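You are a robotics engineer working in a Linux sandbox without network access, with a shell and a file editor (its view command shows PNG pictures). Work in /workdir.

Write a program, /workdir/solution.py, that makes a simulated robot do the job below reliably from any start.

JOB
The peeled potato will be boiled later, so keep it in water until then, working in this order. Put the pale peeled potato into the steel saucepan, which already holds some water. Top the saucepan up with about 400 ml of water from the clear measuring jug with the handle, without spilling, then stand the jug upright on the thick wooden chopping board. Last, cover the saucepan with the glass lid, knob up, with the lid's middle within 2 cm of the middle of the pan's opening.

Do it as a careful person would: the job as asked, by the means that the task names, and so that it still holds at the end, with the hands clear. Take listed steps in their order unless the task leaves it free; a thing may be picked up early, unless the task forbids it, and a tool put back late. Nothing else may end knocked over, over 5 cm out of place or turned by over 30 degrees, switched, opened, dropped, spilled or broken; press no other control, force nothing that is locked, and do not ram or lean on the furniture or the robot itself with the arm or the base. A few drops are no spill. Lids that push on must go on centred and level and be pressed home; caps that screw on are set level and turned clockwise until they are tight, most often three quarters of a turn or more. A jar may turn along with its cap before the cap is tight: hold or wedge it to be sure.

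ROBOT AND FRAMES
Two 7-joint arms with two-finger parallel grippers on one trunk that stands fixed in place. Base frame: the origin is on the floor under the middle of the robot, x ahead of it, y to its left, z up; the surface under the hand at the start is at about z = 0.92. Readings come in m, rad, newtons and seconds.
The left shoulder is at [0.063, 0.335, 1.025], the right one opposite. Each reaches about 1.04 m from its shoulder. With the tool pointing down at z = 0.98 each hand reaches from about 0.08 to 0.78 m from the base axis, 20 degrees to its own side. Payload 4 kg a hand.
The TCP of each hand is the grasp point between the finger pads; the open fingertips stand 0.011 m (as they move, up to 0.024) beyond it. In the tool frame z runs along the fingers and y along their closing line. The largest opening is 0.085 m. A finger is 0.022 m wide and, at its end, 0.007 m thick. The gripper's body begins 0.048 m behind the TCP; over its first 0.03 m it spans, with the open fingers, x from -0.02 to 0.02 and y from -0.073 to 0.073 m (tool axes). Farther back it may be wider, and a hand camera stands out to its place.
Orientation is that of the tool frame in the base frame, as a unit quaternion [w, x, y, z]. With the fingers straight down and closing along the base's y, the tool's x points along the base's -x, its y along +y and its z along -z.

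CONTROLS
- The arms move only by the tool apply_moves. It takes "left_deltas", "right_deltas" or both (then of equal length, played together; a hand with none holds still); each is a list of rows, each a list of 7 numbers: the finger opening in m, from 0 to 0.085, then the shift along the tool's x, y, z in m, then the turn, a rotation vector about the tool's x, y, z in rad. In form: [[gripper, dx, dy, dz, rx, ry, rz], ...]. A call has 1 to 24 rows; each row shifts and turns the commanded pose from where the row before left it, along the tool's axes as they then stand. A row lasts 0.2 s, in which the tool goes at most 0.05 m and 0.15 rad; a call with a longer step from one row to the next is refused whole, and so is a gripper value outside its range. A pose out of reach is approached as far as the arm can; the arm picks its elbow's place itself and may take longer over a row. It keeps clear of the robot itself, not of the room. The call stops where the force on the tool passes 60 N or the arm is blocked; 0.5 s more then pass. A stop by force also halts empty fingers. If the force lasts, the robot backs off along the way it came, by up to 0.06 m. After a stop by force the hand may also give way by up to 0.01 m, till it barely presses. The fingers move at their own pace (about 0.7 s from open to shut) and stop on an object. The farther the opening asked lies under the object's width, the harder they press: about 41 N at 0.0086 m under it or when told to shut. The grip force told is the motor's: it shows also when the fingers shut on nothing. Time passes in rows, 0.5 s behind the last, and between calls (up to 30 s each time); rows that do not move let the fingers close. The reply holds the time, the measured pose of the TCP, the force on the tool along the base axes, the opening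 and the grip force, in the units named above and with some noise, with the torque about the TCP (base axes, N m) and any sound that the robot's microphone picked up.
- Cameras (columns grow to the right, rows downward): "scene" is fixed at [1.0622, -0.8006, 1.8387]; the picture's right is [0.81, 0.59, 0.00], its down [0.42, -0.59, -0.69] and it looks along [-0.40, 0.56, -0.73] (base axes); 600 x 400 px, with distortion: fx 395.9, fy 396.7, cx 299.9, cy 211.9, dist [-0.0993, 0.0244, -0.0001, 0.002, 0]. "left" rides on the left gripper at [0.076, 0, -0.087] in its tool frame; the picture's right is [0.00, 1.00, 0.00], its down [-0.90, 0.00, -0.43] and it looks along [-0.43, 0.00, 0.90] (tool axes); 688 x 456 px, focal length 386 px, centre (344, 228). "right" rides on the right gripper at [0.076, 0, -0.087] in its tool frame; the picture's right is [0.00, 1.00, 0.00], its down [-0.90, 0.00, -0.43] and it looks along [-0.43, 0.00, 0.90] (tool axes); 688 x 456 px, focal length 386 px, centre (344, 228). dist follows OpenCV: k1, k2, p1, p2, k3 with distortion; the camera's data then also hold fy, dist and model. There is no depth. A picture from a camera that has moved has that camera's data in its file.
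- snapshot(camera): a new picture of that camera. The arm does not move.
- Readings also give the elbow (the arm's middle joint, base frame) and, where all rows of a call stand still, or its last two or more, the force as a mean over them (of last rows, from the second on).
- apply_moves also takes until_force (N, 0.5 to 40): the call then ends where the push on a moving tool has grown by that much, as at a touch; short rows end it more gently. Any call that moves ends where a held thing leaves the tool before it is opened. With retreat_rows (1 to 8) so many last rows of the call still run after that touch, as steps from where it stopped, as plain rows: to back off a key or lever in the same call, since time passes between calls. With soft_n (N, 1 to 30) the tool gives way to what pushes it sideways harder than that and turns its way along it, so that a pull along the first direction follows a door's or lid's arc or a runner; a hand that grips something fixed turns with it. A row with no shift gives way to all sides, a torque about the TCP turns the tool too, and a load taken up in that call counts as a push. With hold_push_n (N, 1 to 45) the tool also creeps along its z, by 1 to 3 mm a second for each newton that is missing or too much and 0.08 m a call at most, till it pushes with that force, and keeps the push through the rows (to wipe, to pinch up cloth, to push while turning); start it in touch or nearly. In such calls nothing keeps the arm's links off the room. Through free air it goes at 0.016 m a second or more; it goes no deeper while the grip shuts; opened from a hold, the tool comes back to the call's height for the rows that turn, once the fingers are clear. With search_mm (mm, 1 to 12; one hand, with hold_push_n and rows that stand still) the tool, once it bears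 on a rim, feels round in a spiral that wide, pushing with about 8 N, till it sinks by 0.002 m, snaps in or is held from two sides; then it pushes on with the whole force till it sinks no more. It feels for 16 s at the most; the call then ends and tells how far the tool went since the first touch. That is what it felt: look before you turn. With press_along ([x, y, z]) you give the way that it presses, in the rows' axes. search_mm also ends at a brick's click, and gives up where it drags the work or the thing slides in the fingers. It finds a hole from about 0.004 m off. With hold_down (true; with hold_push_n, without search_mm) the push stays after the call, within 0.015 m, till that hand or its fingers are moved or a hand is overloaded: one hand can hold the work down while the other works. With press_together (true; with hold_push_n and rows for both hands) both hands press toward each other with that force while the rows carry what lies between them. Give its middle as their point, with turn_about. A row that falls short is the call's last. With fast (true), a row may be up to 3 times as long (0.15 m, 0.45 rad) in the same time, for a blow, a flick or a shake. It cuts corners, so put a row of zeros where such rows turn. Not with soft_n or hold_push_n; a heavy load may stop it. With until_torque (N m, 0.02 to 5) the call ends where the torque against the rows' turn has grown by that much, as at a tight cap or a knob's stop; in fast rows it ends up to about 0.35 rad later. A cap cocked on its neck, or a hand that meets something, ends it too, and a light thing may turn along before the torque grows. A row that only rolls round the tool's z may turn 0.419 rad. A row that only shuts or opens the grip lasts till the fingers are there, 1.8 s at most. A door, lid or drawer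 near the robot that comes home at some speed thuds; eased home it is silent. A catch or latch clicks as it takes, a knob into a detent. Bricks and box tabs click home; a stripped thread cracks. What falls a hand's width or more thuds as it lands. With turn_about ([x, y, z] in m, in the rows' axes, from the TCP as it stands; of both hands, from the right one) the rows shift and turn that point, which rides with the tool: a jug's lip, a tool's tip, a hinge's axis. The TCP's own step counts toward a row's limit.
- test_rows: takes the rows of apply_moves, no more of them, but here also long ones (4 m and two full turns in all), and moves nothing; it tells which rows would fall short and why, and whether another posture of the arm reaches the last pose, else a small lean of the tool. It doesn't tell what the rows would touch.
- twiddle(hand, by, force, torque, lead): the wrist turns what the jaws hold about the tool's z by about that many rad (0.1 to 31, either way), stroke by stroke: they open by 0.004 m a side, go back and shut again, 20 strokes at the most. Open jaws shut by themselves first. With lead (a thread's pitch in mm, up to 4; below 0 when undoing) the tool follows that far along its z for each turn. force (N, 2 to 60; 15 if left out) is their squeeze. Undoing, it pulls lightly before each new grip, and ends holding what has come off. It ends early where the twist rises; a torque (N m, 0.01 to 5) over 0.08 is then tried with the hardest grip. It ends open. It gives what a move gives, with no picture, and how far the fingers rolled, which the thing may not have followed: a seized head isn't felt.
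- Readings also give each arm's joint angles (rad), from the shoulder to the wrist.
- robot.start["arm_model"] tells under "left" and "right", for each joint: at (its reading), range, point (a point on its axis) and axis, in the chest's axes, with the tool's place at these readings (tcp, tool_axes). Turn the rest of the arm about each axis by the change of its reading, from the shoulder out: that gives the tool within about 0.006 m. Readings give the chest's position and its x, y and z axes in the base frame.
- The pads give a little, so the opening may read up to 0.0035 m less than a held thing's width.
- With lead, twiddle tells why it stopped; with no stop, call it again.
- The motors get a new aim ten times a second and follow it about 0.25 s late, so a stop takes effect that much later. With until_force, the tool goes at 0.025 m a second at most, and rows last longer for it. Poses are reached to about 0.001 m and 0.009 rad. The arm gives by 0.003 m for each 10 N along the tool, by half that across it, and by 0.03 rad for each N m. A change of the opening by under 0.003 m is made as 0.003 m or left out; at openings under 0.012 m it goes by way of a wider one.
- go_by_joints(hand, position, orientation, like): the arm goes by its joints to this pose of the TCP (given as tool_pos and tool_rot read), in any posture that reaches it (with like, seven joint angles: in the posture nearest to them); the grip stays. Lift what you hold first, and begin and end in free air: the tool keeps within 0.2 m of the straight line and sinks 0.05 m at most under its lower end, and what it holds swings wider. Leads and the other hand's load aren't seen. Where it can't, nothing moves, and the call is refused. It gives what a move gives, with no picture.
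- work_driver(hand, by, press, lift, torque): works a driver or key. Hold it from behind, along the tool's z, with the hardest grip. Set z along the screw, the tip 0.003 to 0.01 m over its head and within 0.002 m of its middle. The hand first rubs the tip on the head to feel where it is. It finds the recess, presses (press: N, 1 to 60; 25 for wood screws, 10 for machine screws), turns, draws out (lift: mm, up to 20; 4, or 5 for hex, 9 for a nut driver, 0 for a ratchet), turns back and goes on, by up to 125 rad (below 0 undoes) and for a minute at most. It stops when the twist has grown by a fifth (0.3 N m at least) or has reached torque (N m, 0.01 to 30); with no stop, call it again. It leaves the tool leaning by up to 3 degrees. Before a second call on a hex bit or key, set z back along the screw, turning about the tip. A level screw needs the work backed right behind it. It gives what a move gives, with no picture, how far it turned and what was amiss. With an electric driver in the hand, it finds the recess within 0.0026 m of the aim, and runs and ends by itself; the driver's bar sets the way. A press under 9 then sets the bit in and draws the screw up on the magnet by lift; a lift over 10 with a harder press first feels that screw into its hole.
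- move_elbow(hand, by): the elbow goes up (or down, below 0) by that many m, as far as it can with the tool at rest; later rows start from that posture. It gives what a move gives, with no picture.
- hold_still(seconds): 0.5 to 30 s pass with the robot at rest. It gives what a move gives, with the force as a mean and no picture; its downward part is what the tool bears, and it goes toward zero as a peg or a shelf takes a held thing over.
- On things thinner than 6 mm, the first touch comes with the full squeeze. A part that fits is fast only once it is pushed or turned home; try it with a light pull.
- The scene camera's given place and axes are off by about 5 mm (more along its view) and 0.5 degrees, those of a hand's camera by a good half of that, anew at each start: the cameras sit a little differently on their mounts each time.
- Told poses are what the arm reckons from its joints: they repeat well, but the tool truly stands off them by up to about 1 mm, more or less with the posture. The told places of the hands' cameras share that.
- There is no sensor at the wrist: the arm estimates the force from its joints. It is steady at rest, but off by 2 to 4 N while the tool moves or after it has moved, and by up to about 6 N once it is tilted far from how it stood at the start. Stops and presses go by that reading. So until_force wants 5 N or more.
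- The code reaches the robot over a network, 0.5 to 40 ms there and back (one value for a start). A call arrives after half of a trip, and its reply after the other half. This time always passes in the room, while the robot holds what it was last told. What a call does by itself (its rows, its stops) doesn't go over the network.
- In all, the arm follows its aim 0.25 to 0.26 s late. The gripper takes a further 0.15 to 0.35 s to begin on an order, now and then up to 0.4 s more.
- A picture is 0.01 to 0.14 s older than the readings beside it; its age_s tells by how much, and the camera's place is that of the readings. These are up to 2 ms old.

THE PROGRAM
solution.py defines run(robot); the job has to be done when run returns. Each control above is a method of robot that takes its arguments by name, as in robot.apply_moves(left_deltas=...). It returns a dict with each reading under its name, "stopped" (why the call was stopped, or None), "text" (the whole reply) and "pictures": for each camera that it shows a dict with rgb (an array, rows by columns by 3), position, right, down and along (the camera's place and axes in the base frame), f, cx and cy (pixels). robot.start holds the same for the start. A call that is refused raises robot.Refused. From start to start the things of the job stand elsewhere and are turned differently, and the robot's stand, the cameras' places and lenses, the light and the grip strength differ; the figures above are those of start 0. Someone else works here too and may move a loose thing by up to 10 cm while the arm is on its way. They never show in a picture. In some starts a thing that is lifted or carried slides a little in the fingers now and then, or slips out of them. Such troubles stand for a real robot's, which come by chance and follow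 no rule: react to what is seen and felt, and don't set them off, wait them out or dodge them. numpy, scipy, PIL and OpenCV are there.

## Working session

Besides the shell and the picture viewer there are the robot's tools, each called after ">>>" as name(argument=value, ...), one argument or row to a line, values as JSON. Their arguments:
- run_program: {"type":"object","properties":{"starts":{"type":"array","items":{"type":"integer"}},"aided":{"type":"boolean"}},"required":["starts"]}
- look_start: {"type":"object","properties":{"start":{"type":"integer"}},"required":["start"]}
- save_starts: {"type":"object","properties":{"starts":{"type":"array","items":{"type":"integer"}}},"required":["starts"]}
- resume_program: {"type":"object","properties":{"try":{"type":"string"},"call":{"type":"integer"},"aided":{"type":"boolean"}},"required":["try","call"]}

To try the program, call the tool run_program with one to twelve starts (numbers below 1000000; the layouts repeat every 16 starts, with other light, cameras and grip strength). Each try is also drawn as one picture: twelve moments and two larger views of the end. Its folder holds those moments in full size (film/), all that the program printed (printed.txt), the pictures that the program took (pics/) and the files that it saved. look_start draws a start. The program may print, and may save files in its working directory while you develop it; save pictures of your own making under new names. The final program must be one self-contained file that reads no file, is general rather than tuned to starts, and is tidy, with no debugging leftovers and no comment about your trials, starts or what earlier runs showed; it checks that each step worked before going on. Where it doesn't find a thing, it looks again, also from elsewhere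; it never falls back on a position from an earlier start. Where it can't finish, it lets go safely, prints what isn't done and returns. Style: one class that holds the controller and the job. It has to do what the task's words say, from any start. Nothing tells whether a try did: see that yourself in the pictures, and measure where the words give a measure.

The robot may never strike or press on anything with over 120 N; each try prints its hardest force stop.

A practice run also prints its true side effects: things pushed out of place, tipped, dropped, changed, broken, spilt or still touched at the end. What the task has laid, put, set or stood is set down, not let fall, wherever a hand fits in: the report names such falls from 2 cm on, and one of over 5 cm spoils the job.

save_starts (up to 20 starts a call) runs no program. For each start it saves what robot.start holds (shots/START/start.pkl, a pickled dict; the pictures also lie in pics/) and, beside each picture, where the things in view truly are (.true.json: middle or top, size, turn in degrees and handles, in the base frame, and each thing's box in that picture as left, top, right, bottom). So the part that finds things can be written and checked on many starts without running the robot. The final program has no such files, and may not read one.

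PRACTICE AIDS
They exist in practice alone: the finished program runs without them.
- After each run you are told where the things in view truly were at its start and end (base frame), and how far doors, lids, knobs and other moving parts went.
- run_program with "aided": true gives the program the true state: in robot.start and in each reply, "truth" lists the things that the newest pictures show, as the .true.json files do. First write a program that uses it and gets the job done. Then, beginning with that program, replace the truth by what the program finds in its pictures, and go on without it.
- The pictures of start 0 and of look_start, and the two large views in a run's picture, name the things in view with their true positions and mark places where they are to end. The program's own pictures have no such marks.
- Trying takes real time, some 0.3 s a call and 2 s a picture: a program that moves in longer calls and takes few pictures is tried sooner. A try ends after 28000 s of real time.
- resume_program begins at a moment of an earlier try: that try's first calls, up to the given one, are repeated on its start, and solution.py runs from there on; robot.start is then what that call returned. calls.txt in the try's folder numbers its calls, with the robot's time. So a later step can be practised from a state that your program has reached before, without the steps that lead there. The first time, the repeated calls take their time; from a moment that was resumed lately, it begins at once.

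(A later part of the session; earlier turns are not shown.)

View /tmp/scene2.png

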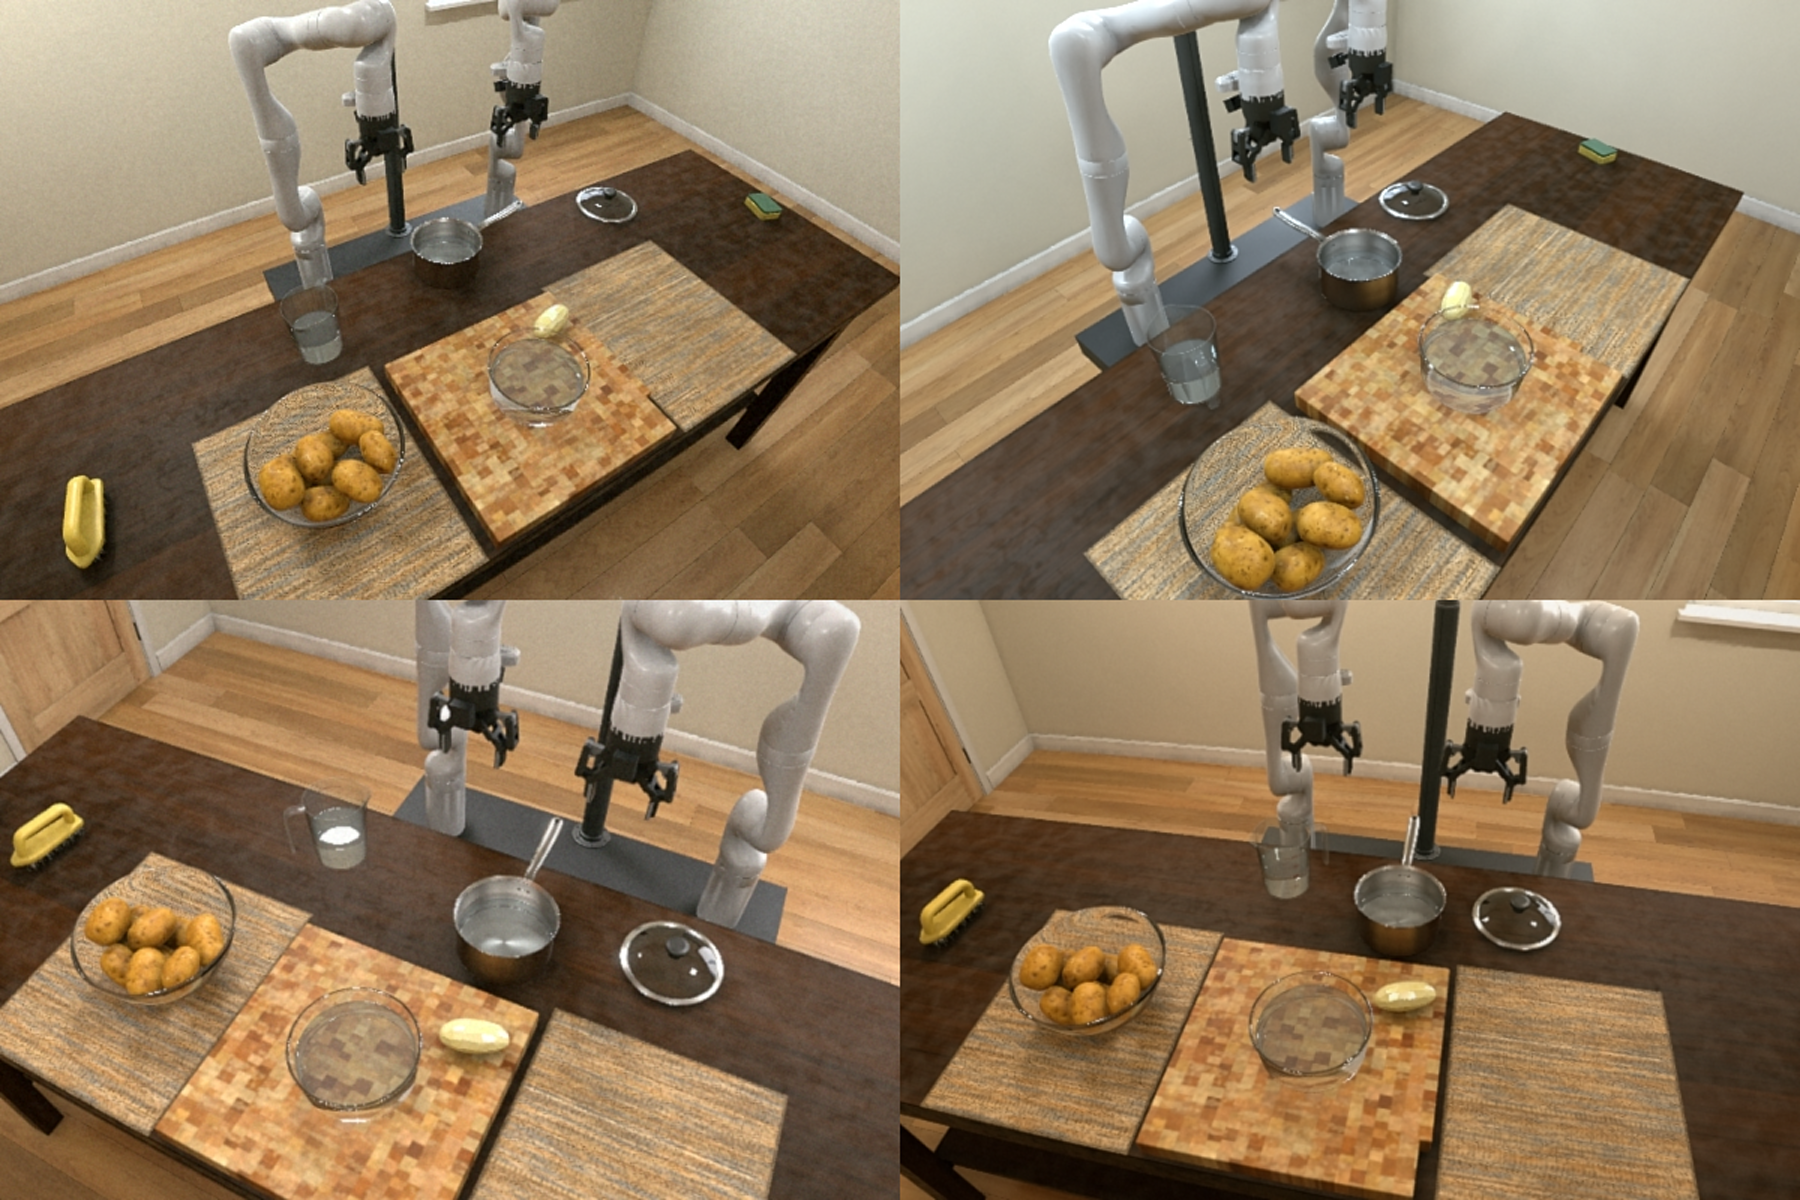

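View /tmp/scene3.png

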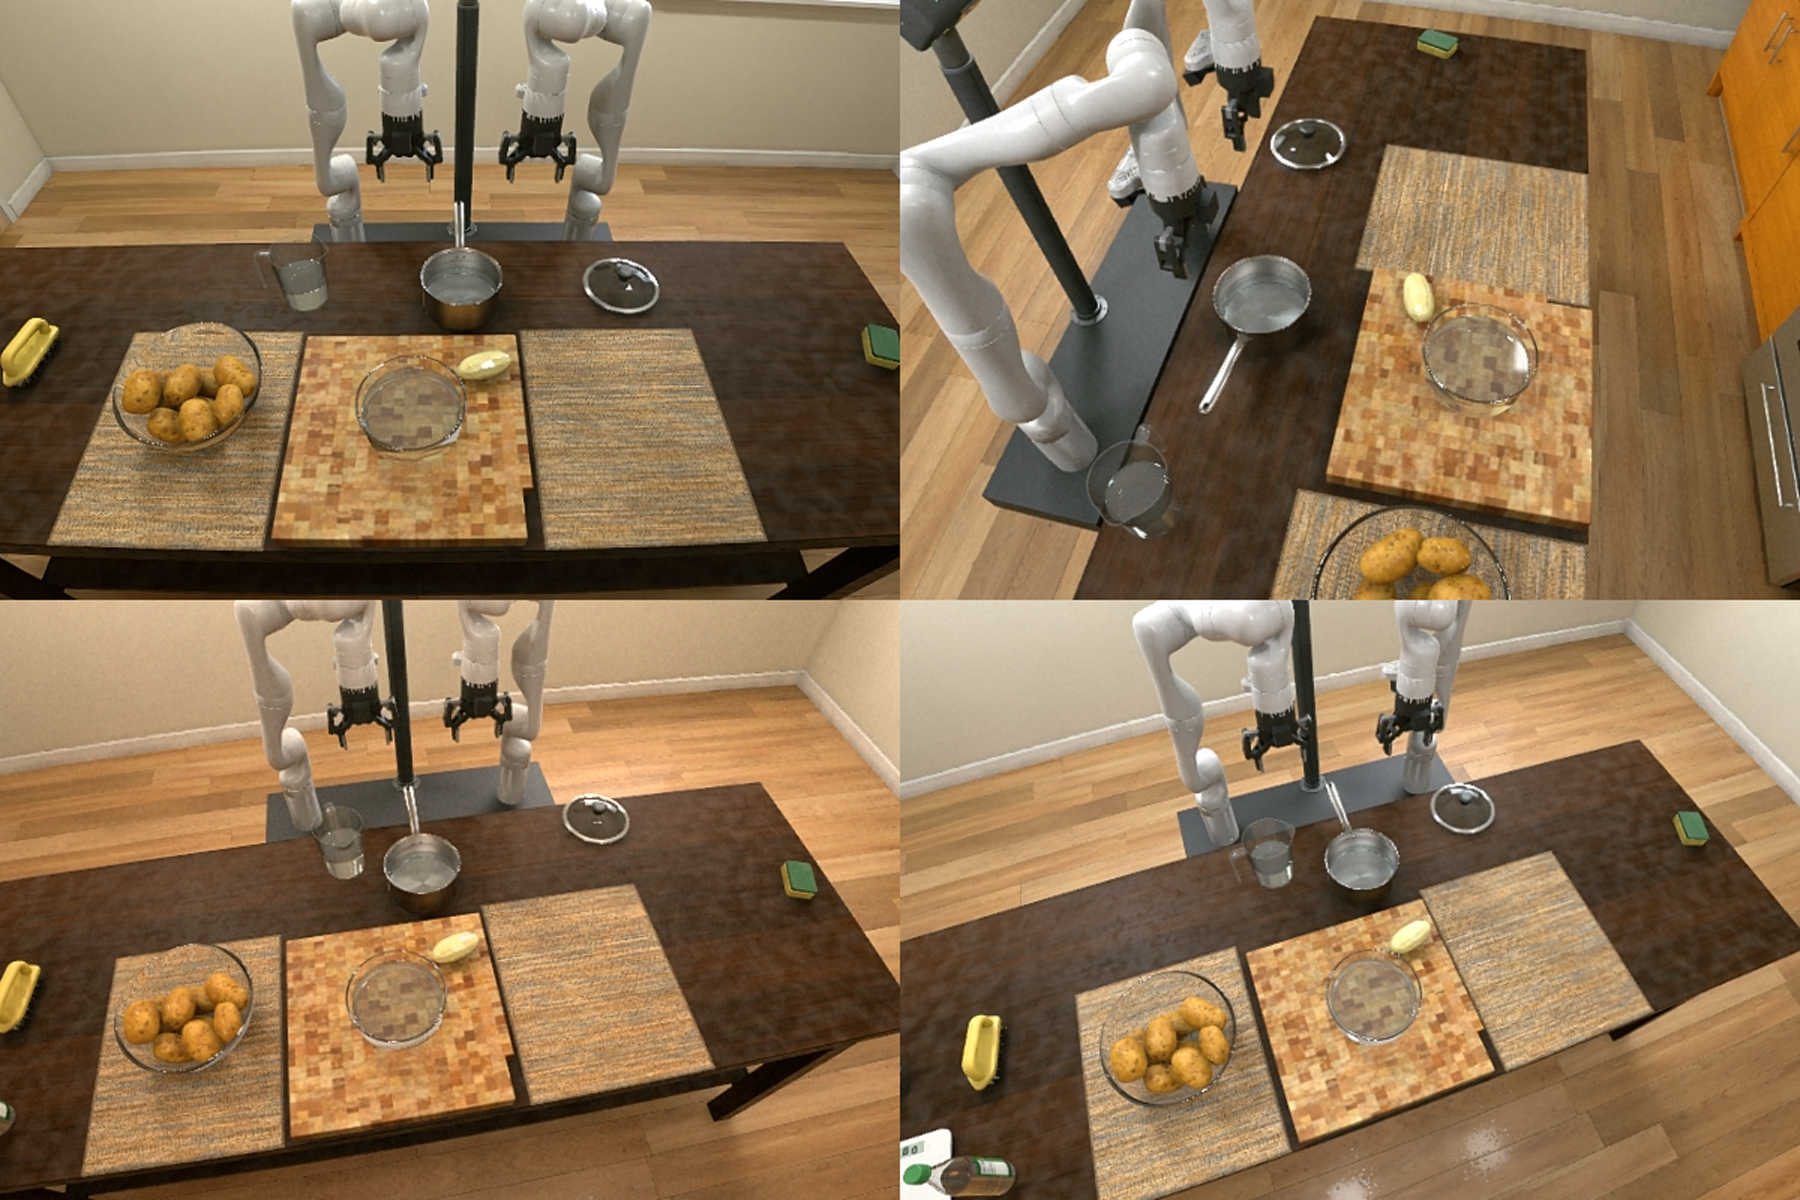

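```bash
mkdir -p /workdir/dev; cd /workdir; cat > dev/base.py <<'E'
import numpy as np, pickle, cv2
from scipy.spatial.transform import Rotation as Rot

def q2m(q): return Rot.from_quat([q[1],q[2],q[3],q[0]]).as_matrix()
def m2q(m):
    q=Rot.from_matrix(m).as_quat(); return [float(q[3]),float(q[0]),float(q[1]),float(q[2])]
def rv(v): return Rot.from_rotvec(v).as_matrix()
def Rz(a): return rv([0,0,a])
DOWN=np.diag([-1.,1,-1])
CAMP=np.array([0.076,0,-0.087]); CAMA=np.array([-0.43,0,0.903])
def unit(v): v=np.array(v,float); return v/np.linalg.norm(v)
def view_pose(target,dist,az,el):
    """camera looks at target, heading az, el below horizontal"""
    R=Rz(az)@rv([0,-(np.pi/2-el-np.arcsin(0.43)),0])@DOWN
    a=R@CAMA
    cam=np.array(target)-dist*a
    return cam-R@CAMP,R
class Base:
    def __init__(s,robot):
        s.r=robot; s.st=robot.start; s.grip={'left':0.085,'right':0.085}; s.n=0
        s.truth={}
        s.upd(robot.start)
    def upd(s,d):
        s.st={**s.st,**d}
        for t in (d.get('truth') or []):
            if isinstance(t,dict): s.truth[t['name']]=t
        return d
    def pose(s,h): return np.array(s.st[h+'_tool_pos']),q2m(s.st[h+'_tool_rot'])
    def rows(s,h,path,v=0.04,w=0.12):
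        p,R=s.pose(h); out=[]
        for p1,R1 in path:
            d=np.array(p1)-p; r=Rot.from_matrix(R.T@R1).as_rotvec()
            n=max(1,int(np.ceil(max(np.linalg.norm(d)/v,np.linalg.norm(r)/w))))
            for i in range(n):
                out.append([s.grip[h],*(R.T@d/n),*(r/n)]); R=R@rv(r/n)
            p=np.array(p1)
        return [[float(x) for x in r] for r in out]
    def play(s,h,rows,**k):
        for i in range(0,len(rows),24):
            d=s.upd(s.r.apply_moves(**{h+'_deltas':rows[i:i+24]},**k))
            if d['stopped']: print('stopped',d['stopped']); break
        return d
    def move(s,h,p,R=None,v=0.04,w=0.12,**k):
        if R is None: R=s.pose(h)[1]
        d=s.play(h,s.rows(h,[(p,R)],v,w),**k)
        p1,R1=s.pose(h)
        e=np.linalg.norm(p1-p); a=np.linalg.norm(Rot.from_matrix(R.T@R1).as_rotvec())
        if e>0.004 or a>0.04: print('short',h,round(e,4),round(a,3),s.st[h+'_joint angles'])
        return d
    def setgrip(s,h,g):
        s.grip[h]=g
        return s.play(h,[[g,0,0,0,0,0,0]])
    def joints(s,h,p,R,like=None):
        k={} if like is None else {'like':[float(x) for x in like]}
        return s.upd(s.r.go_by_joints(hand=h,position=[float(x) for x in p],orientation=m2q(R),**k))
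    def snap(s,c,name=None):
        d=s.upd(s.r.snapshot(camera=c)); p=d['pictures'][c]
        if name: pickle.dump({'pic':p,'truth':dict(s.truth),'st':{k:v for k,v in s.st.items() if k not in('pictures','truth')}},open(name+'.pkl','wb'))
        return p
E
cat > dev/e1.py <<'E'
def run(robot):
    b=Base(robot)
    print(robot.start.get('truth'))
    j=b.truth['measuring jug']; c=np.array(j['centre'])
    for i,(az,el,dist) in enumerate([(0,90,0.36),(0,65,0.33),(-1.0,45,0.33),(-1.57,25,0.3),(-1.57,12,0.3)]):
        p,R=view_pose(c,dist,az,np.radians(el))
        try:
            d=b.joints('right',p,R)
            print(d['text'])
        except robot.Refused as e: print(e); continue
        b.snap('right',f'j{i}')
    d=b.move('left',b.pose('left')[0]+[0,0.1,0]); print(d['text'], d['pictures'].keys())
    d=b.r.hold_still(seconds=1); print(d['text'])
    j=b.truth['saucepan lid']; c=np.array(j['centre'])
    for i,(az,el,dist) in enumerate([(0,90,0.3),(0,60,0.28)]):
        p,R=view_pose(c,dist,az,np.radians(el))
        try: d=b.joints('left',p,R)
        except robot.Refused as e: print(e); continue
        b.snap('left',f'l{i}')
E
cat dev/base.py dev/e1.py > solution.py
```

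```text
(no output)
```

>>> run_program(
  starts=[0],
  aided=true,
)

```text
start 0: the program ran to its end; ended at 39 s after 14 calls; force stops 0; side effects: none; picture: runs/002_start0/film.png
truly, at the start (base frame, m): peeled potato middle [0.74, 0.019, 0.982], turned -71.0 degrees; saucepan middle [0.437, -0.02, 0.969], turned 180.0 degrees; measuring jug middle [0.429, -0.452, 0.992], turned -21.0 degrees; chopping board middle [0.859, -0.128, 0.94], turned -90.0 degrees; saucepan lid middle [0.405, 0.335, 0.949], turned 148.0 degrees
truly, at the end (base frame, m): peeled potato middle [0.74, 0.019, 0.982], turned -71.0 degrees; saucepan middle [0.437, -0.02, 0.969], turned 180.0 degrees; measuring jug middle [0.429, -0.452, 0.992], turned -21.0 degrees; chopping board middle [0.859, -0.128, 0.94], turned -90.0 degrees; saucepan lid middle [0.405, 0.335, 0.949], turned 148.0 degrees; cloth drawer middle [0.509, 0.3, 0.781], slid to 0.0 (shut 0.0, open 0.35); potato middle [0.775, -0.466, 0.992], turned -134.0 degrees; potato middle [0.761, -0.539, 0.954], turned -85.0 degrees
truly, parts that move: cloth drawer slides from 0 (shut) to 350 (open) mm: 0 at the start, 0 to 0 on the way, 0 at the end
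chest axes: [[1.0, 0.0, 0.0], [0.0, 1.0, 0.0], [0.0, 0.0, 1.0]]
clock: 32.3
left_tool_pos: [0.3578, 0.1151, 1.224]
left_tool_rot: [-0.001, 0.001, 1.0, 0.001]
left_ft_force: [0.0, -0.4, -2.0]
left_wrist_torque: [-0.01, -0.17, 0.07]
left_gripper_width: 0.0853
left_grasp_force: 0.0
left_joint angles: [0.503, 0.168, -0.157, 1.103, 0.028, 1.874, 2.494]
left_elbow: [0.1231, 0.301, 1.44]
right_tool_pos: [0.4291, -0.2735, 1.0617]
right_tool_rot: [0.312, 0.635, 0.633, -0.313]
right_ft_force: [0.3, -4.3, 1.2]
right_wrist_torque: [0.43, -0.32, 0.13]
right_gripper_width: 0.0853
right_grasp_force: 0.0
right_joint angles: [0.969, 0.51, 0.44, 1.571, 0.55, 1.628, 0.925]
right_elbow: [0.1829, -0.1619, 1.391]
chest position: [-0.0001, -0.0001, 1.0248]
chest axes: [[1.0, 0.0, 0.0], [0.0, 1.0, 0.0], [0.0, 0.0, 1.0]]
clock: 33.7
left_tool_pos: [0.3574, 0.2156, 1.2237]
left_tool_rot: [-0.001, 0.001, 1.0, -0.001]
left_ft_force: [0.0, -0.2, 0.2]
left_wrist_torque: [-0.14, -0.17, 0.25]
left_gripper_width: 0.0853
left_grasp_force: 0.0
left_joint angles: [0.307, 0.042, -0.058, 1.244, 0.002, 1.855, 2.779]
left_elbow: [0.078, 0.3299, 1.4451]
right_tool_pos: [0.4289, -0.2738, 1.0617]
right_tool_rot: [0.312, 0.636, 0.633, -0.313]
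right_ft_force: [1.2, -4.1, 0.6]
right_wrist_torque: [0.26, -0.19, 0.04]
right_gripper_width: 0.0853
right_grasp_force: 0.0
right_joint angles: [0.969, 0.508, 0.44, 1.573, 0.548, 1.628, 0.925]
right_elbow: [0.1819, -0.1628, 1.3911]
left joints allow a turn about the tool's z of: [0.175, -5.76]
chest position: [-0.0001, -0.0001, 1.0248]
chest axes: [[1.0, 0.0001, 0.0], [-0.0001, 1.0, 0.0], [0.0, 0.0, 1.0]] dict_keys([])
clock: 35.2
left_tool_pos: [0.3575, 0.2151, 1.2235]
left_tool_rot: [-0.001, 0.001, 1.0, 0.001]
left_ft_force: [-0.1, -0.2, 0.2]
left_mean force: [-0.02, -0.32, 0.1]
left_wrist_torque: [-0.15, -0.17, 0.25]
left_gripper_width: 0.0853
left_grasp_force: 0.1
left_joint angles: [0.309, 0.044, -0.059, 1.244, 0.003, 1.855, 2.777]
left_elbow: [0.079, 0.33, 1.445]
right_tool_pos: [0.4289, -0.2738, 1.0617]
right_tool_rot: [0.312, 0.636, 0.633, -0.313]
right_ft_force: [1.1, -4.0, 0.7]
right_mean force: [1.18, -4.1, 0.59]
right_wrist_torque: [0.26, -0.19, 0.06]
right_gripper_width: 0.0853
right_grasp_force: 0.1
right_joint angles: [0.969, 0.508, 0.44, 1.573, 0.548, 1.628, 0.925]
right_elbow: [0.1819, -0.1628, 1.3911]
chest position: [-0.0001, -0.0001, 1.0248]
chest axes: [[1.0, 0.0, 0.0], [0.0, 1.0, 0.0], [0.0, 0.0, 1.0]]
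it found no way there; nothing moved
```

```bash
cd /workdir; ls -R runs/002_start0 | head -50; head -c 1500 runs/002_start0/printed.txt; cat runs/002_start0/calls.txt | cut -c1-200
cat > dev/mont.py <<'E'
import sys,cv2,numpy as np,pickle
def load(f):
    if f.endswith('.pkl'): return pickle.load(open(f,'rb'))['pic']['rgb'][:,:,::-1].copy()
    return cv2.imread(f)
def mont(ims,cols,out,scale=1):
    h=max(i.shape[0] for i in ims); w=max(i.shape[1] for i in ims)
    rows=(len(ims)+cols-1)//cols
    m=np.zeros((rows*h,cols*w,3),np.uint8)
    for k,i in enumerate(ims):
        if i.ndim==2: i=cv2.cvtColor(i,cv2.COLOR_GRAY2BGR)
        m[k//cols*h:k//cols*h+i.shape[0],k%cols*w:k%cols*w+i.shape[1]]=i
    if scale!=1: m=cv2.resize(m,None,fx=scale,fy=scale,interpolation=cv2.INTER_AREA if scale<1 else cv2.INTER_CUBIC)
    cv2.imwrite(out,m)
if __name__=='__main__':
    mont([load(f) for f in sys.argv[4:]],int(sys.argv[2]),sys.argv[1],float(sys.argv[3]))
E
python3 dev/mont.py /tmp/m.png 2 1 runs/002_start0/*.pkl
```

```text
runs/002_start0:
calls.txt
film
film.png
j1.pkl
j2.pkl
j3.pkl
j4.pkl
l1.pkl
pics
printed.txt
solution.py

runs/002_start0/film:
00_0s.png
01_0s.png
02_15s.png
03_15s.png
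04_28s.png
05_28s.png
06_34s.png
07_34s.png
08_39s.png
09_39s.png
10_39s.png
11_39s.png

runs/002_start0/pics:
000_left.json
000_left.png
000_right.json
000_right.png
000_scene.json
000_scene.png
004_right.json
004_right.png
007_right.json
007_right.png
009_right.json
009_right.png
011_right.json
011_right.png
018_left.json
018_left.png
[{'name': 'peeled potato', 'centre': [0.74, 0.019, 0.982], 'size': [0.108, 0.054, 0.047], 'yaw': -71.0, 'tilt': 25, 'foot_top_z': [0.949, 1.016]}, {'name': 'saucepan', 'centre': [0.437, -0.02, 0.969], 'size': [0.344, 0.178, 0.097], 'yaw': 180.0, 'tilt': 0, 'foot_top_z': [0.92, 1.017], 'handles': [[0.327, -0.02, 1.005]]}, {'name': 'measuring jug', 'centre': [0.429, -0.452, 0.992], 'size': [0.173, 0.12, 0.145], 'yaw': -21.0, 'tilt': 0, 'foot_top_z': [0.92, 1.065], 'handles': [[0.504, -0.481, 1.0]]}, {'name': 'chopping board', 'centre': [0.859, -0.128, 0.94], 'size': [0.44, 0.429, 0.04], 'yaw': -90.0, 'tilt': 0, 'foot_top_z': [0.92, 0.96]}, {'name': 'saucepan lid', 'centre': [0.405, 0.335, 0.949], 'size': [0.18, 0.18, 0.058], 'yaw': 148.0, 'tilt': 0, 'foot_top_z': [0.92, 0.978], 'handles': [[0.405, 0.335, 0.972]]}]
it found no way there; nothing moved
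clock: 15.4
left_tool_pos: [0.3577, 0.1151, 1.2241]
left_tool_rot: [-0.001, 0.001, 1.0, 0.001]
left_ft_force: [2.1, 2.2, -0.4]
left_wrist_torque: [-0.5, 0.21, 0.07]
left_gripper_width: 0.0853
left_grasp_force: 0.2
left_joint angles: [0.503, 0.168, -0.155, 1.103, 0.028, 1.874, 2.494]
left_elbow: [0.1229, 0.302, 1.4398]
right_tool_pos: [0.3652, -0.4523, 1.2032]
right_tool_rot: [-0.004, -0.002, 1.0, -0.002]
right_ft_force: [-0.7, -1.3, -2.0]
right_wrist_torque: [0.12, 0.03, 0.08]
right_gripper_width: 0.0853
right_grasp_force: 0.0
right_joint angles: [0.89, 0.145, 1.52, 1.325, -0.14, 1.812, -2.543]
right_elbow: [0.111, -0.2851, 1.44]
c1 15.4 s go_by_joints
2 15.5 s snapshot
3 28.5 s go_by_joints
4 28.5 s snapshot
5 31.1 s go_by_joints
6 31.1 s snapshot
7 32.3 s go_by_joints
8 32.4 s snapshot
9 33.7 s apply_moves
10 35.2 s hold_still
11 39.4 s go_by_joints
12 39.5 s snapshot
```

View /tmp/m.png

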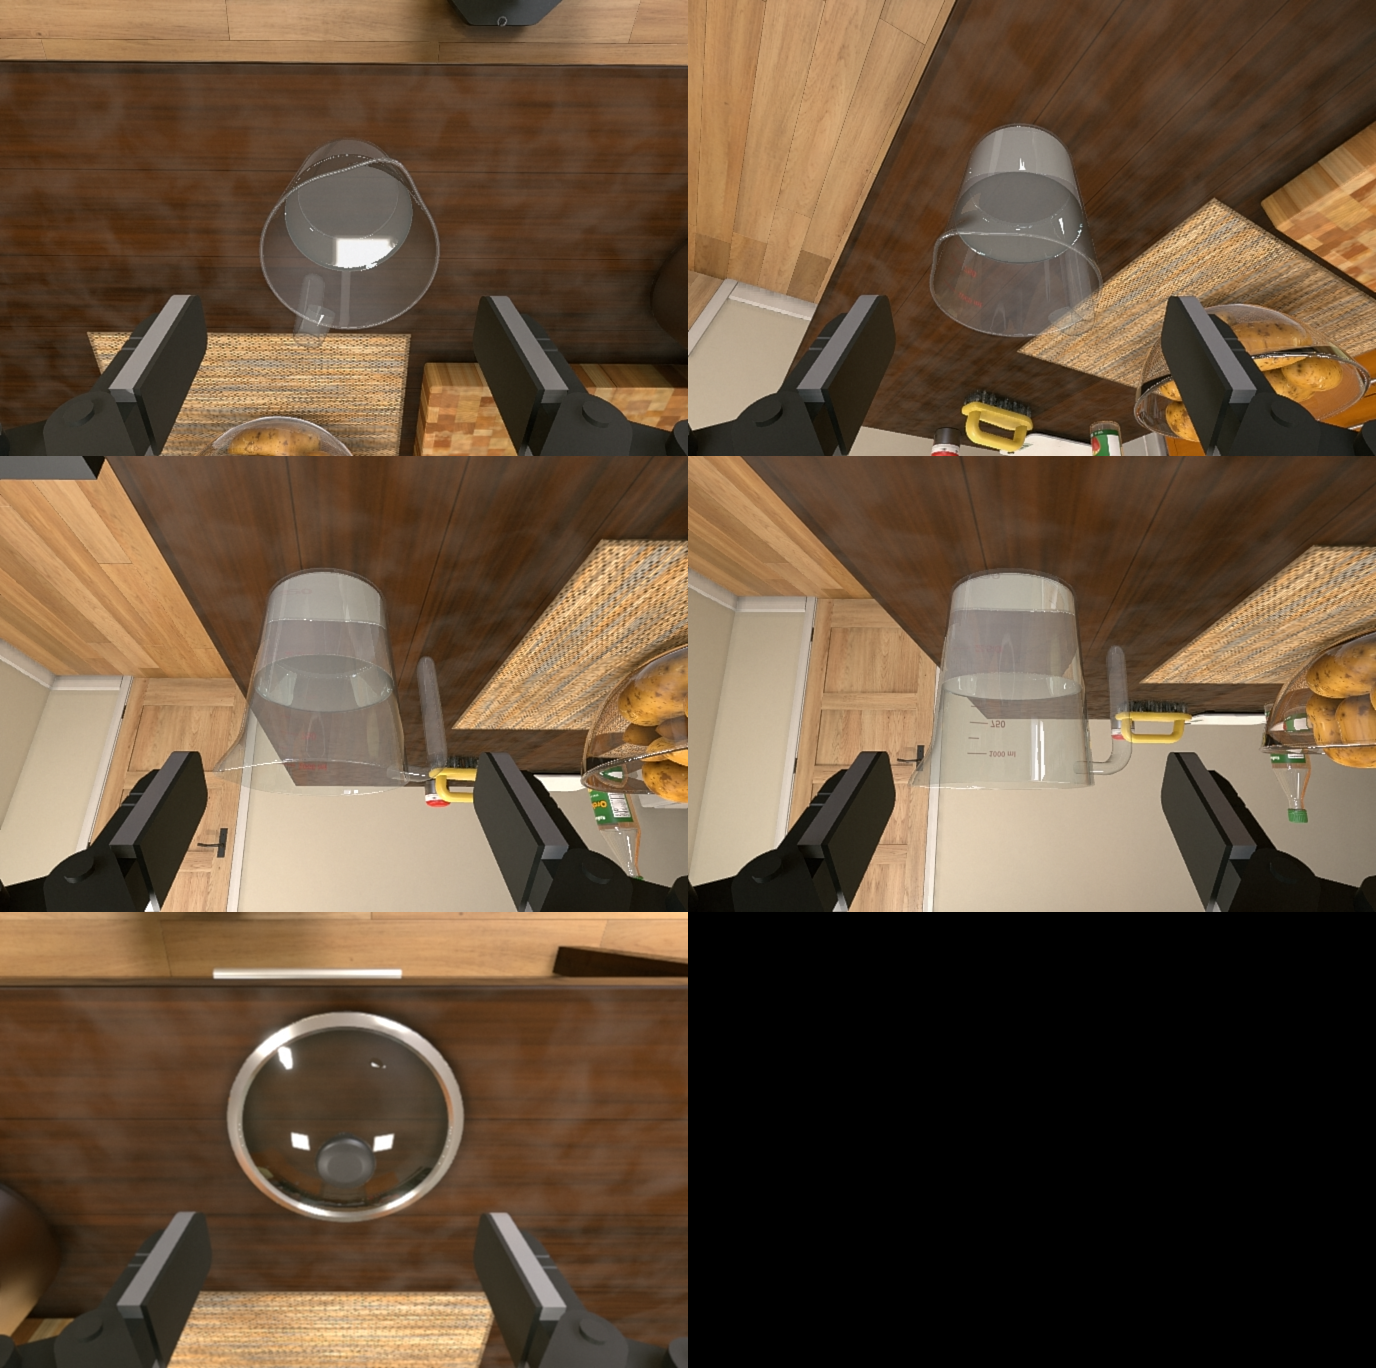

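```bash
cd /workdir; cat > dev/geo.py <<'E'
import numpy as np,cv2,pickle
def project(pic,P):
    d=np.asarray(P,float)-pic['position']
    z=d@pic['along']; x=d@pic['right']/z; y=d@pic['down']/z
    if 'dist' in pic:
        k1,k2,p1,p2,k3=pic['dist']; r2=x*x+y*y; g=1+k1*r2+k2*r2**2+k3*r2**3
        x,y=x*g+2*p1*x*y+p2*(r2+2*x*x),y*g+p1*(r2+2*y*y)+2*p2*x*y
    return np.stack([pic['cx']+pic['f']*x,pic['cy']+pic.get('fy',pic['f'])*y],-1)
def ortho(pic,o,ex,ey,xr,yr,res):
    xs=np.arange(xr[0],xr[1],res); ys=np.arange(yr[1],yr[0],-res)
    P=np.array(o)+xs[None,:,None]*np.array(ex)+ys[:,None,None]*np.array(ey)
    uv=project(pic,P).astype(np.float32)-0.5
    return cv2.remap(pic['rgb'][:,:,::-1].copy(),uv[...,0],uv[...,1],cv2.INTER_CUBIC)
def grid(im,xr,yr,res,step=0.01):
    im=im.copy()
    for x in np.arange(np.ceil(xr[0]/step)*step,xr[1],step):
        u=int(round((x-xr[0])/res))
        for y in np.arange(np.ceil(yr[0]/step)*step,yr[1],step):
            v=int(round((yr[1]-y)/res)); cv2.circle(im,(u,v),1,(0,255,0),-1)
        cv2.putText(im,f'{x*100:.0f}',(u-8,12),0,0.4,(0,255,255))
    for y in np.arange(np.ceil(yr[0]/step)*step,yr[1],step):
        v=int(round((yr[1]-y)/res)); cv2.putText(im,f'{y*100:.0f}',(0,v+4),0,0.4,(0,255,255))
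    return im
E
python3 - <<'E'
import sys; sys.path.insert(0,'dev')
from geo import *
from mont import mont
a=np.radians(-21); h=np.array([np.cos(a),np.sin(a),0]); c=np.array([0.429,-0.452,0.92])-0.0145*h
p=pickle.load(open('runs/002_start0/j4.pkl','rb'))['pic']
xr,yr=(-0.09,0.12),(-0.02,0.17)
i1=grid(ortho(p,c,h,[0,0,1],xr,yr,0.00025),xr,yr,0.00025)
p=pickle.load(open('runs/002_start0/j1.pkl','rb'))['pic']
yr=(-0.095,0.095)
i2=grid(ortho(p,c+[0,0,0.145],h,np.cross([0,0,1],h),xr,yr,0.00025),xr,yr,0.00025)
mont([i1,i2],2,'/tmp/m.png')
E
```

```text
(no output)
```

View /tmp/m.png

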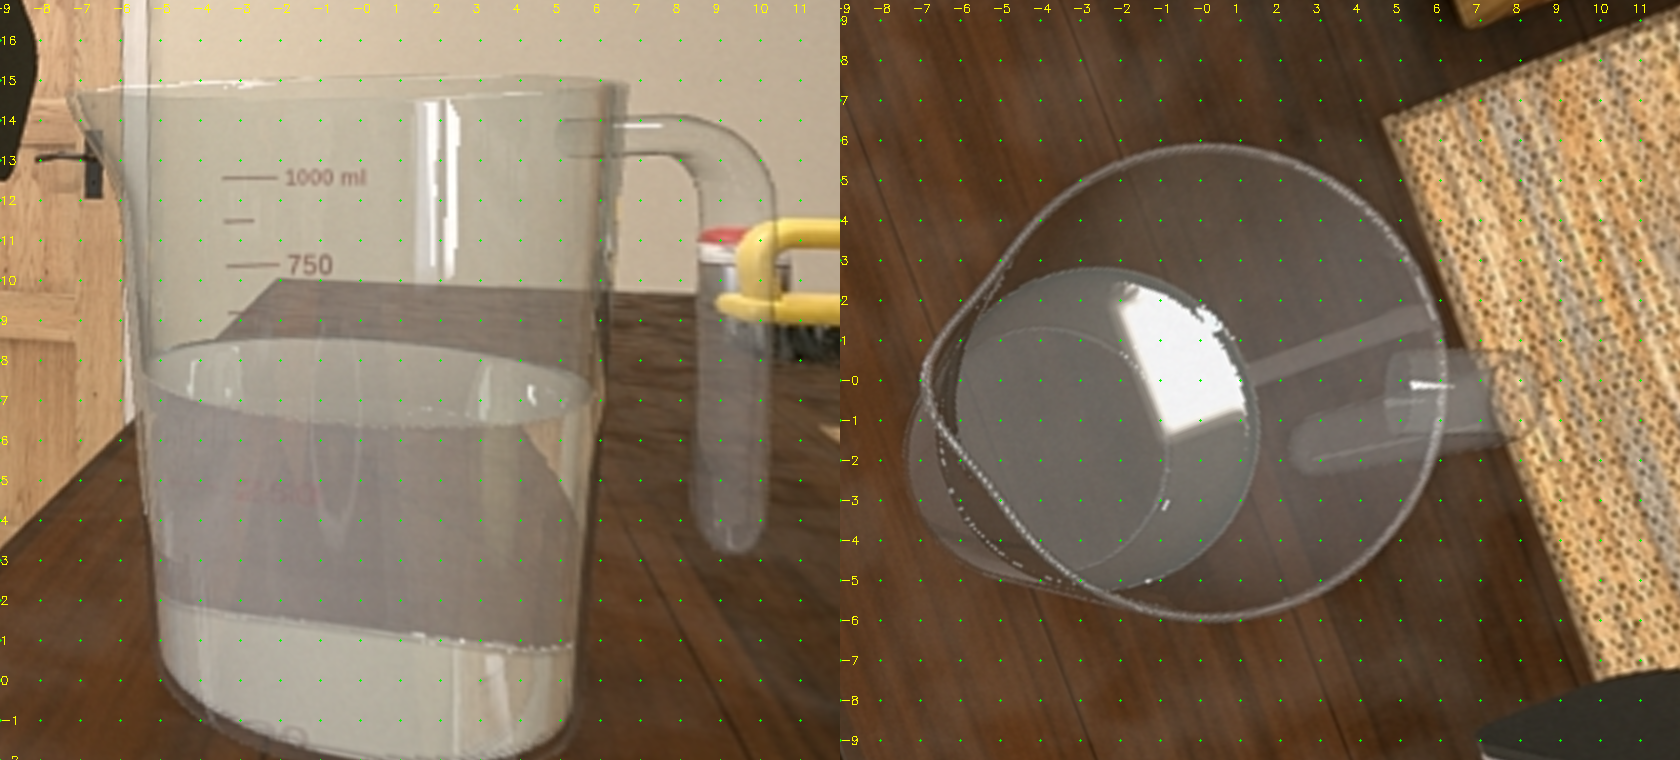

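```bash
cd /workdir; cat > dev/base.py <<'E'
import numpy as np, pickle, cv2
from scipy.spatial.transform import Rotation as Rot
rad=np.radians
UP=np.array([0,0,1.])
def q2m(q): return Rot.from_quat([q[1],q[2],q[3],q[0]]).as_matrix()
def m2q(m):
    q=Rot.from_matrix(m).as_quat(); return [float(q[3]),float(q[0]),float(q[1]),float(q[2])]
def rv(v): return Rot.from_rotvec(v).as_matrix()
def Rz(a): return rv([0,0,a])
def hd(a): return np.array([np.cos(a),np.sin(a),0])
def wrap(a): return (a+np.pi)%(2*np.pi)-np.pi
R0=np.diag([1.,-1,-1])
CAMP=np.array([0.076,0,-0.087]); CAMA=np.array([-0.43,0,0.903]); CT=np.arcsin(0.43)
SH={'left':np.array([0.063,0.335,1.025]),'right':np.array([0.063,-0.335,1.025])}
def unit(v): v=np.array(v,float); return v/np.linalg.norm(v)
def tool(az,lean=0,toward=None):
    """fingers down, camera on side az, fingers leaning to point toward `toward`"""
    toward=az if toward is None else toward
    return rv(np.cross(hd(toward),UP)*lean)@Rz(az)@R0
def split(R):
    ax=np.cross(-UP,R[:,2]); s=np.linalg.norm(ax)
    t=ax/s*np.arctan2(s,-R[2,2]) if s>1e-9 else np.zeros(3)
    x=rv(-t)@R[:,0]
    return np.arctan2(x[1],x[0]),t
def view_pose(target,dist,R):
    return np.array(target)-dist*(R@CAMA)-R@CAMP,R
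class Base:
    def __init__(s,robot):
        s.r=robot; s.st=robot.start; s.grip={'left':0.085,'right':0.085}; s.n=0
        s.truth={}
        s.upd(robot.start)
    def upd(s,d):
        s.st={**s.st,**d}
        for t in (d.get('truth') or []):
            if isinstance(t,dict): s.truth[t['name']]=t
        return d
    def pose(s,h): return np.array(s.st[h+'_tool_pos']),q2m(s.st[h+'_tool_rot'])
    def bearing(s,h,p): d=p-SH[h]; return np.arctan2(d[1],d[0])
    def rows(s,h,path):
        p,R=s.pose(h); out=[]
        for p1,R1 in path:
            out.append([s.grip[h],*(R.T@(p1-p)),*Rot.from_matrix(R.T@R1).as_rotvec()]); p,R=p1,R1
        return [[float(x) for x in r] for r in out]
    def line(s,h,p1,R1,v=0.04,w=0.13,ease=False,start=None):
        p,R=s.pose(h) if start is None else start
        a0,t0=split(R); a1,t1=split(R1)
        mid=s.bearing(h,p)+(1 if h=='right' else -1)*s.st[h+'_joint angles'][6]*(0.5 if start is None else 0)
        a0=mid+wrap(a0-mid); b=s.bearing(h,p1); a1=b+wrap(a1-b)
        n=max(np.linalg.norm(p1-p)/v,np.hypot(a1-a0,np.linalg.norm(t1-t0))/w)
        n=max(1,int(np.ceil(n*(1.57 if ease else 1))))
        u=np.arange(1,n+1)/n
        if ease: u=(1-np.cos(np.pi*u))/2
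        return [(p+(p1-p)*k,rv(t0+(t1-t0)*k)@Rz(a0+(a1-a0)*k)@R0) for k in u]
    def play(s,h,rows,**k):
        for i in range(0,len(rows),24):
            d=s.upd(s.r.apply_moves(**{h+'_deltas':rows[i:i+24]},**k))
            if d['stopped']: print('stopped',d['stopped']); break
        return d
    def move(s,h,p,R=None,v=0.04,w=0.13,ease=False,**k):
        if R is None: R=s.pose(h)[1]
        p=np.array(p,float)
        d=s.play(h,s.rows(h,s.line(h,p,R,v,w,ease)),**k)
        p1,R1=s.pose(h)
        e=np.linalg.norm(p1-p); a=np.linalg.norm(Rot.from_matrix(R.T@R1).as_rotvec())
        if e>0.004 or a>0.03: print('short',h,round(e,4),round(a,3),s.st[h+'_joint angles'])
        return d
    def setgrip(s,h,g):
        s.grip[h]=g
        return s.play(h,[[g,0,0,0,0,0,0]])
    def tell(s,h,tag):
        t=s.st
        print(tag,t['clock'],t[h+'_tool_pos'],'F',t[h+'_ft_force'],'T',t[h+'_wrist_torque'],'w',t[h+'_gripper_width'],t[h+'_grasp_force'],'q',np.round(t[h+'_joint angles'],2).tolist())
    def snap(s,c,name=None):
        d=s.upd(s.r.snapshot(camera=c)); p=d['pictures'][c]
        if name: pickle.dump({'pic':p,'truth':dict(s.truth),'st':{k:v for k,v in s.st.items() if k not in('pictures','truth')}},open(name+'.pkl','wb'))
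        return p
E
cat > dev/e2.py <<'E'
def run(robot):
    b=Base(robot); H='right'
    j=b.truth['measuring jug']; psi=rad(j['yaw']); c=np.array(j['centre'])-0.0165*hd(psi); c[2]=0.92
    pn=b.truth['saucepan']; pan=np.array(pn['centre'])-0.083*hd(rad(pn['yaw'])); pan[2]=1.017
    b.move(H,*view_pose(c,0.45,tool(0,CT))); b.snap(H,'a_top'); b.tell(H,'top')
    b.move('left',*view_pose([0.45,0.3,0.92],0.5,tool(0,CT))); b.snap('left','a_left'); b.tell('left','top')
    b.move('left',[0.35,0.45,1.25],tool(0))
    g=c+0.094*hd(psi)+0.105*UP; R=tool(psi)
    b.move(H,g+0.1*UP,R); b.snap(H,'b_pre'); b.tell(H,'pre')
    b.setgrip(H,0.06)
    b.move(H,g,R,v=0.02); b.tell(H,'down'); b.snap(H,'c_down')
    b.setgrip(H,0); b.tell(H,'shut'); b.snap(H,'d_shut')
    b.move(H,g+0.03*UP,R,v=0.01); b.tell(H,'lift'); b.snap(H,'e_lift'); print(b.truth['measuring jug'])
    b.move(H,g+0.13*UP,R,v=0.02); b.tell(H,'lift'); b.snap(H,'f_lift'); print(b.truth['measuring jug'])
    lip=R.T@(c-0.07*hd(psi)+0.145*UP-g)
    s=rad(120); R=tool(s+np.pi)
    def pp(th):
        Rt=rv(np.cross(UP,hd(s))*th)@R
        z=np.interp(th,rad([0,30,45,60,80]),[0.17,0.12,0.06,0.04,0.03])
        L=pan-hd(s)*np.interp(th,rad([0,30,45]),[0.08,0.06,0.04])+z*UP
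        return L-Rt@lip,Rt
    b.move(H,*pp(0),ease=True); b.tell(H,'over'); b.snap('scene','g_over')
    for th in [15,30,40,45,50,55,60,65,68]:
        b.move(H,*pp(rad(th)),w=0.04,v=0.02); d=b.upd(robot.hold_still(seconds=2)); b.tell(H,f'tilt {th}'); b.snap('scene',f'h_{th}'); print(b.truth['measuring jug'])
        if th in(45,60,68): b.snap(H,f'i_{th}')
    print(d['text'])
    for th in [45,30,0]: b.move(H,*pp(rad(th)),w=0.06,v=0.03)
    b.tell(H,'back'); b.snap(H,'j_back'); print(b.truth['measuring jug'])
    bd=np.array(b.truth['chopping board']['centre'])+[-0.145,-0.145,0.02]
    psi=rad(-140); R=tool(psi); g=bd+0.094*hd(psi)+0.105*UP
    b.move(H,g+0.09*UP,R,ease=True); b.tell(H,'board'); b.snap(H,'k_board')
    b.move(H,g-0.01*UP,R,v=0.01,until_force=8); b.tell(H,'set'); print(g)
    b.setgrip(H,0.06)
    b.move(H,g+0.1*UP,R); b.snap(H,'l_end')
    b.move(H,*view_pose(bd,0.38,tool(0,CT))); b.snap(H,'m_top'); b.tell(H,'top')
E
cat dev/base.py dev/e2.py > solution.py
```

```text
(no output)
```

>>> run_program(
  starts=[0],
  aided=true,
)

```text
start 0: the program ran to its end; ended at 77 s after 62 calls; force stops 0; side effects: measuring jug tipped; spilled 450 ml or g; spilled 53 ml, which were soaked up; something was spilt; picture: runs/003_start0/film.png
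truly, at the start (base frame, m): peeled potato middle [0.74, 0.019, 0.982], turned -71.0 degrees; saucepan middle [0.437, -0.02, 0.969], turned 180.0 degrees; measuring jug middle [0.429, -0.452, 0.992], turned -21.0 degrees; chopping board middle [0.859, -0.128, 0.94], turned -90.0 degrees; saucepan lid middle [0.405, 0.335, 0.949], turned 148.0 degrees
truly, at the end (base frame, m): peeled potato middle [0.74, 0.019, 0.982], turned -71.0 degrees; saucepan middle [0.437, -0.02, 0.969], turned 180.0 degrees; measuring jug middle [0.575, -0.204, 0.982], turned 132.0 degrees; chopping board middle [0.859, -0.128, 0.94], turned -90.0 degrees; saucepan lid middle [0.405, 0.335, 0.949], turned 148.0 degrees; potato middle [0.775, -0.466, 0.992], turned -134.0 degrees; potato middle [0.848, -0.455, 1.008], turned 5.0 degrees; potato middle [0.797, -0.556, 1.003], turned 2.0 degrees; potato middle [0.761, -0.539, 0.954], turned -85.0 degrees; large glass bowl middle [0.808, -0.534, 0.979], turned -90.0 degrees; potato middle [0.875, -0.507, 0.997], turned -147.0 degrees; potato middle [0.83, -0.532, 0.954], turned -99.0 degrees; glass water bowl middle [0.86, -0.118, 1.003], turned -90.0 degrees; potato middle [0.802, -0.606, 0.976], turned 8.0 degrees; potato middle [0.828, -0.623, 1.022], turned 5.0 degrees; potato middle [0.873, -0.57, 0.976], turned -96.0 degrees
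.2] T [0.67, 0.0, 0.33] w 0.022 40.8 q [1.02, 0.7, 0.43, 1.0, 0.85, 1.66, -1.7]
{'name': 'measuring jug', 'centre': [0.63, -0.207, 1.117], 'size': [0.173, 0.12, 0.145], 'yaw': 122.0, 'tilt': 121, 'foot_top_z': [1.005, 1.229], 'handles': [[0.606, -0.167, 1.182]]}
tilt 68 61.8 [0.5897, -0.1396, 1.1904] F [0.6, -6.8, 0.9] T [0.64, -0.08, 0.52] w 0.022 40.6 q [1.04, 0.72, 0.44, 1.0, 0.88, 1.67, -1.72]
{'name': 'measuring jug', 'centre': [0.628, -0.204, 1.125], 'size': [0.173, 0.12, 0.145], 'yaw': 122.0, 'tilt': 124, 'foot_top_z': [1.012, 1.238], 'handles': [[0.602, -0.161, 1.188]]}
clock: 61.8
left_tool_pos: [0.3492, 0.4495, 1.2491]
left_tool_rot: [0.002, 1.0, 0.001, -0.001]
left_ft_force: [0.9, 1.4, -1.6]
left_mean force: [1.02, 1.41, -1.62]
left_wrist_torque: [-0.16, -0.04, 0.03]
left_gripper_width: 0.0853
left_grasp_force: 0.0
left_joint angles: [-0.016, 0.04, 0.415, 1.164, -0.021, 1.944, 0.421]
left_elbow: [0.0799, 0.3359, 1.4452]
right_tool_pos: [0.5897, -0.1396, 1.1904]
right_tool_rot: [0.279, 0.718, -0.414, 0.484]
right_ft_force: [0.6, -6.8, 0.9]
right_mean force: [0.73, -6.69, 0.8]
right_wrist_torque: [0.64, -0.08, 0.52]
right_gripper_width: 0.022
right_grasp_force: 40.6
right_joint angles: [1.045, 0.721, 0.442, 1.002, 0.883, 1.672, -1.717]
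right_elbow: [0.2062, -0.091, 1.339]
chest position: [-0.0001, -0.0001, 1.0248]
chest axes: [[1.0, 0.0, 0.0], [0.0, 1.0, 0.0], [0.0, 0.0, 1.0]]
back 67.8 [0.6407, -0.2329, 1.146] F [-0.4, -2.1, -0.9] T [0.24, -0.02, 0.19] w 0.022 41.2 q [0.17, 0.84, 0.06, 0.24, -0.04, 2.06, -1.2]
{'name': 'measuring jug', 'centre': [0.626, -0.204, 1.051], 'size': [0.173, 0.12, 0.145], 'yaw': -61.0, 'tilt': 56, 'foot_top_z': [0.938, 1.165], 'handles': [[0.644, -0.239, 1.122]]}
board 71.9 [0.6419, -0.3323, 1.1548] F [-0.5, -1.9, -4.0] T [0.09, 0.04, 0.05] w 0.022 40.2 q [-0.01, 0.8, -0.0, 0.28, -0.0, 2.05, -2.44]
stopped stopped in row 3 (right hand): the force on the tool changed by as much as was asked; the commanded pose now lies on the row's line, as far along as the tool got
short right 0.0919 0.006 [-0.003, 0.789, 0.003, 0.339, 0.002, 2.014, -2.44]
set 73.5 [0.6426, -0.3322, 1.1469] F [-1.4, -1.0, -0.9] T [-0.03, 0.02, 0.08] w 0.022 40.4 q [-0.0, 0.79, 0.0, 0.34, 0.0, 2.01, -2.44]
[ 0.64199182 -0.33342204  1.065     ]
short right 0.0973 2.463 [0.014, 0.78, 0.161, 0.283, -0.129, 2.051, -2.41]
top 76.5 [0.6406, -0.3345, 1.1664] F [-1.2, -2.0, -2.7] T [0.27, -0.13, -0.09] w 0.0601 0.1 q [0.01, 0.78, 0.16, 0.28, -0.13, 2.05, -2.41]
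```

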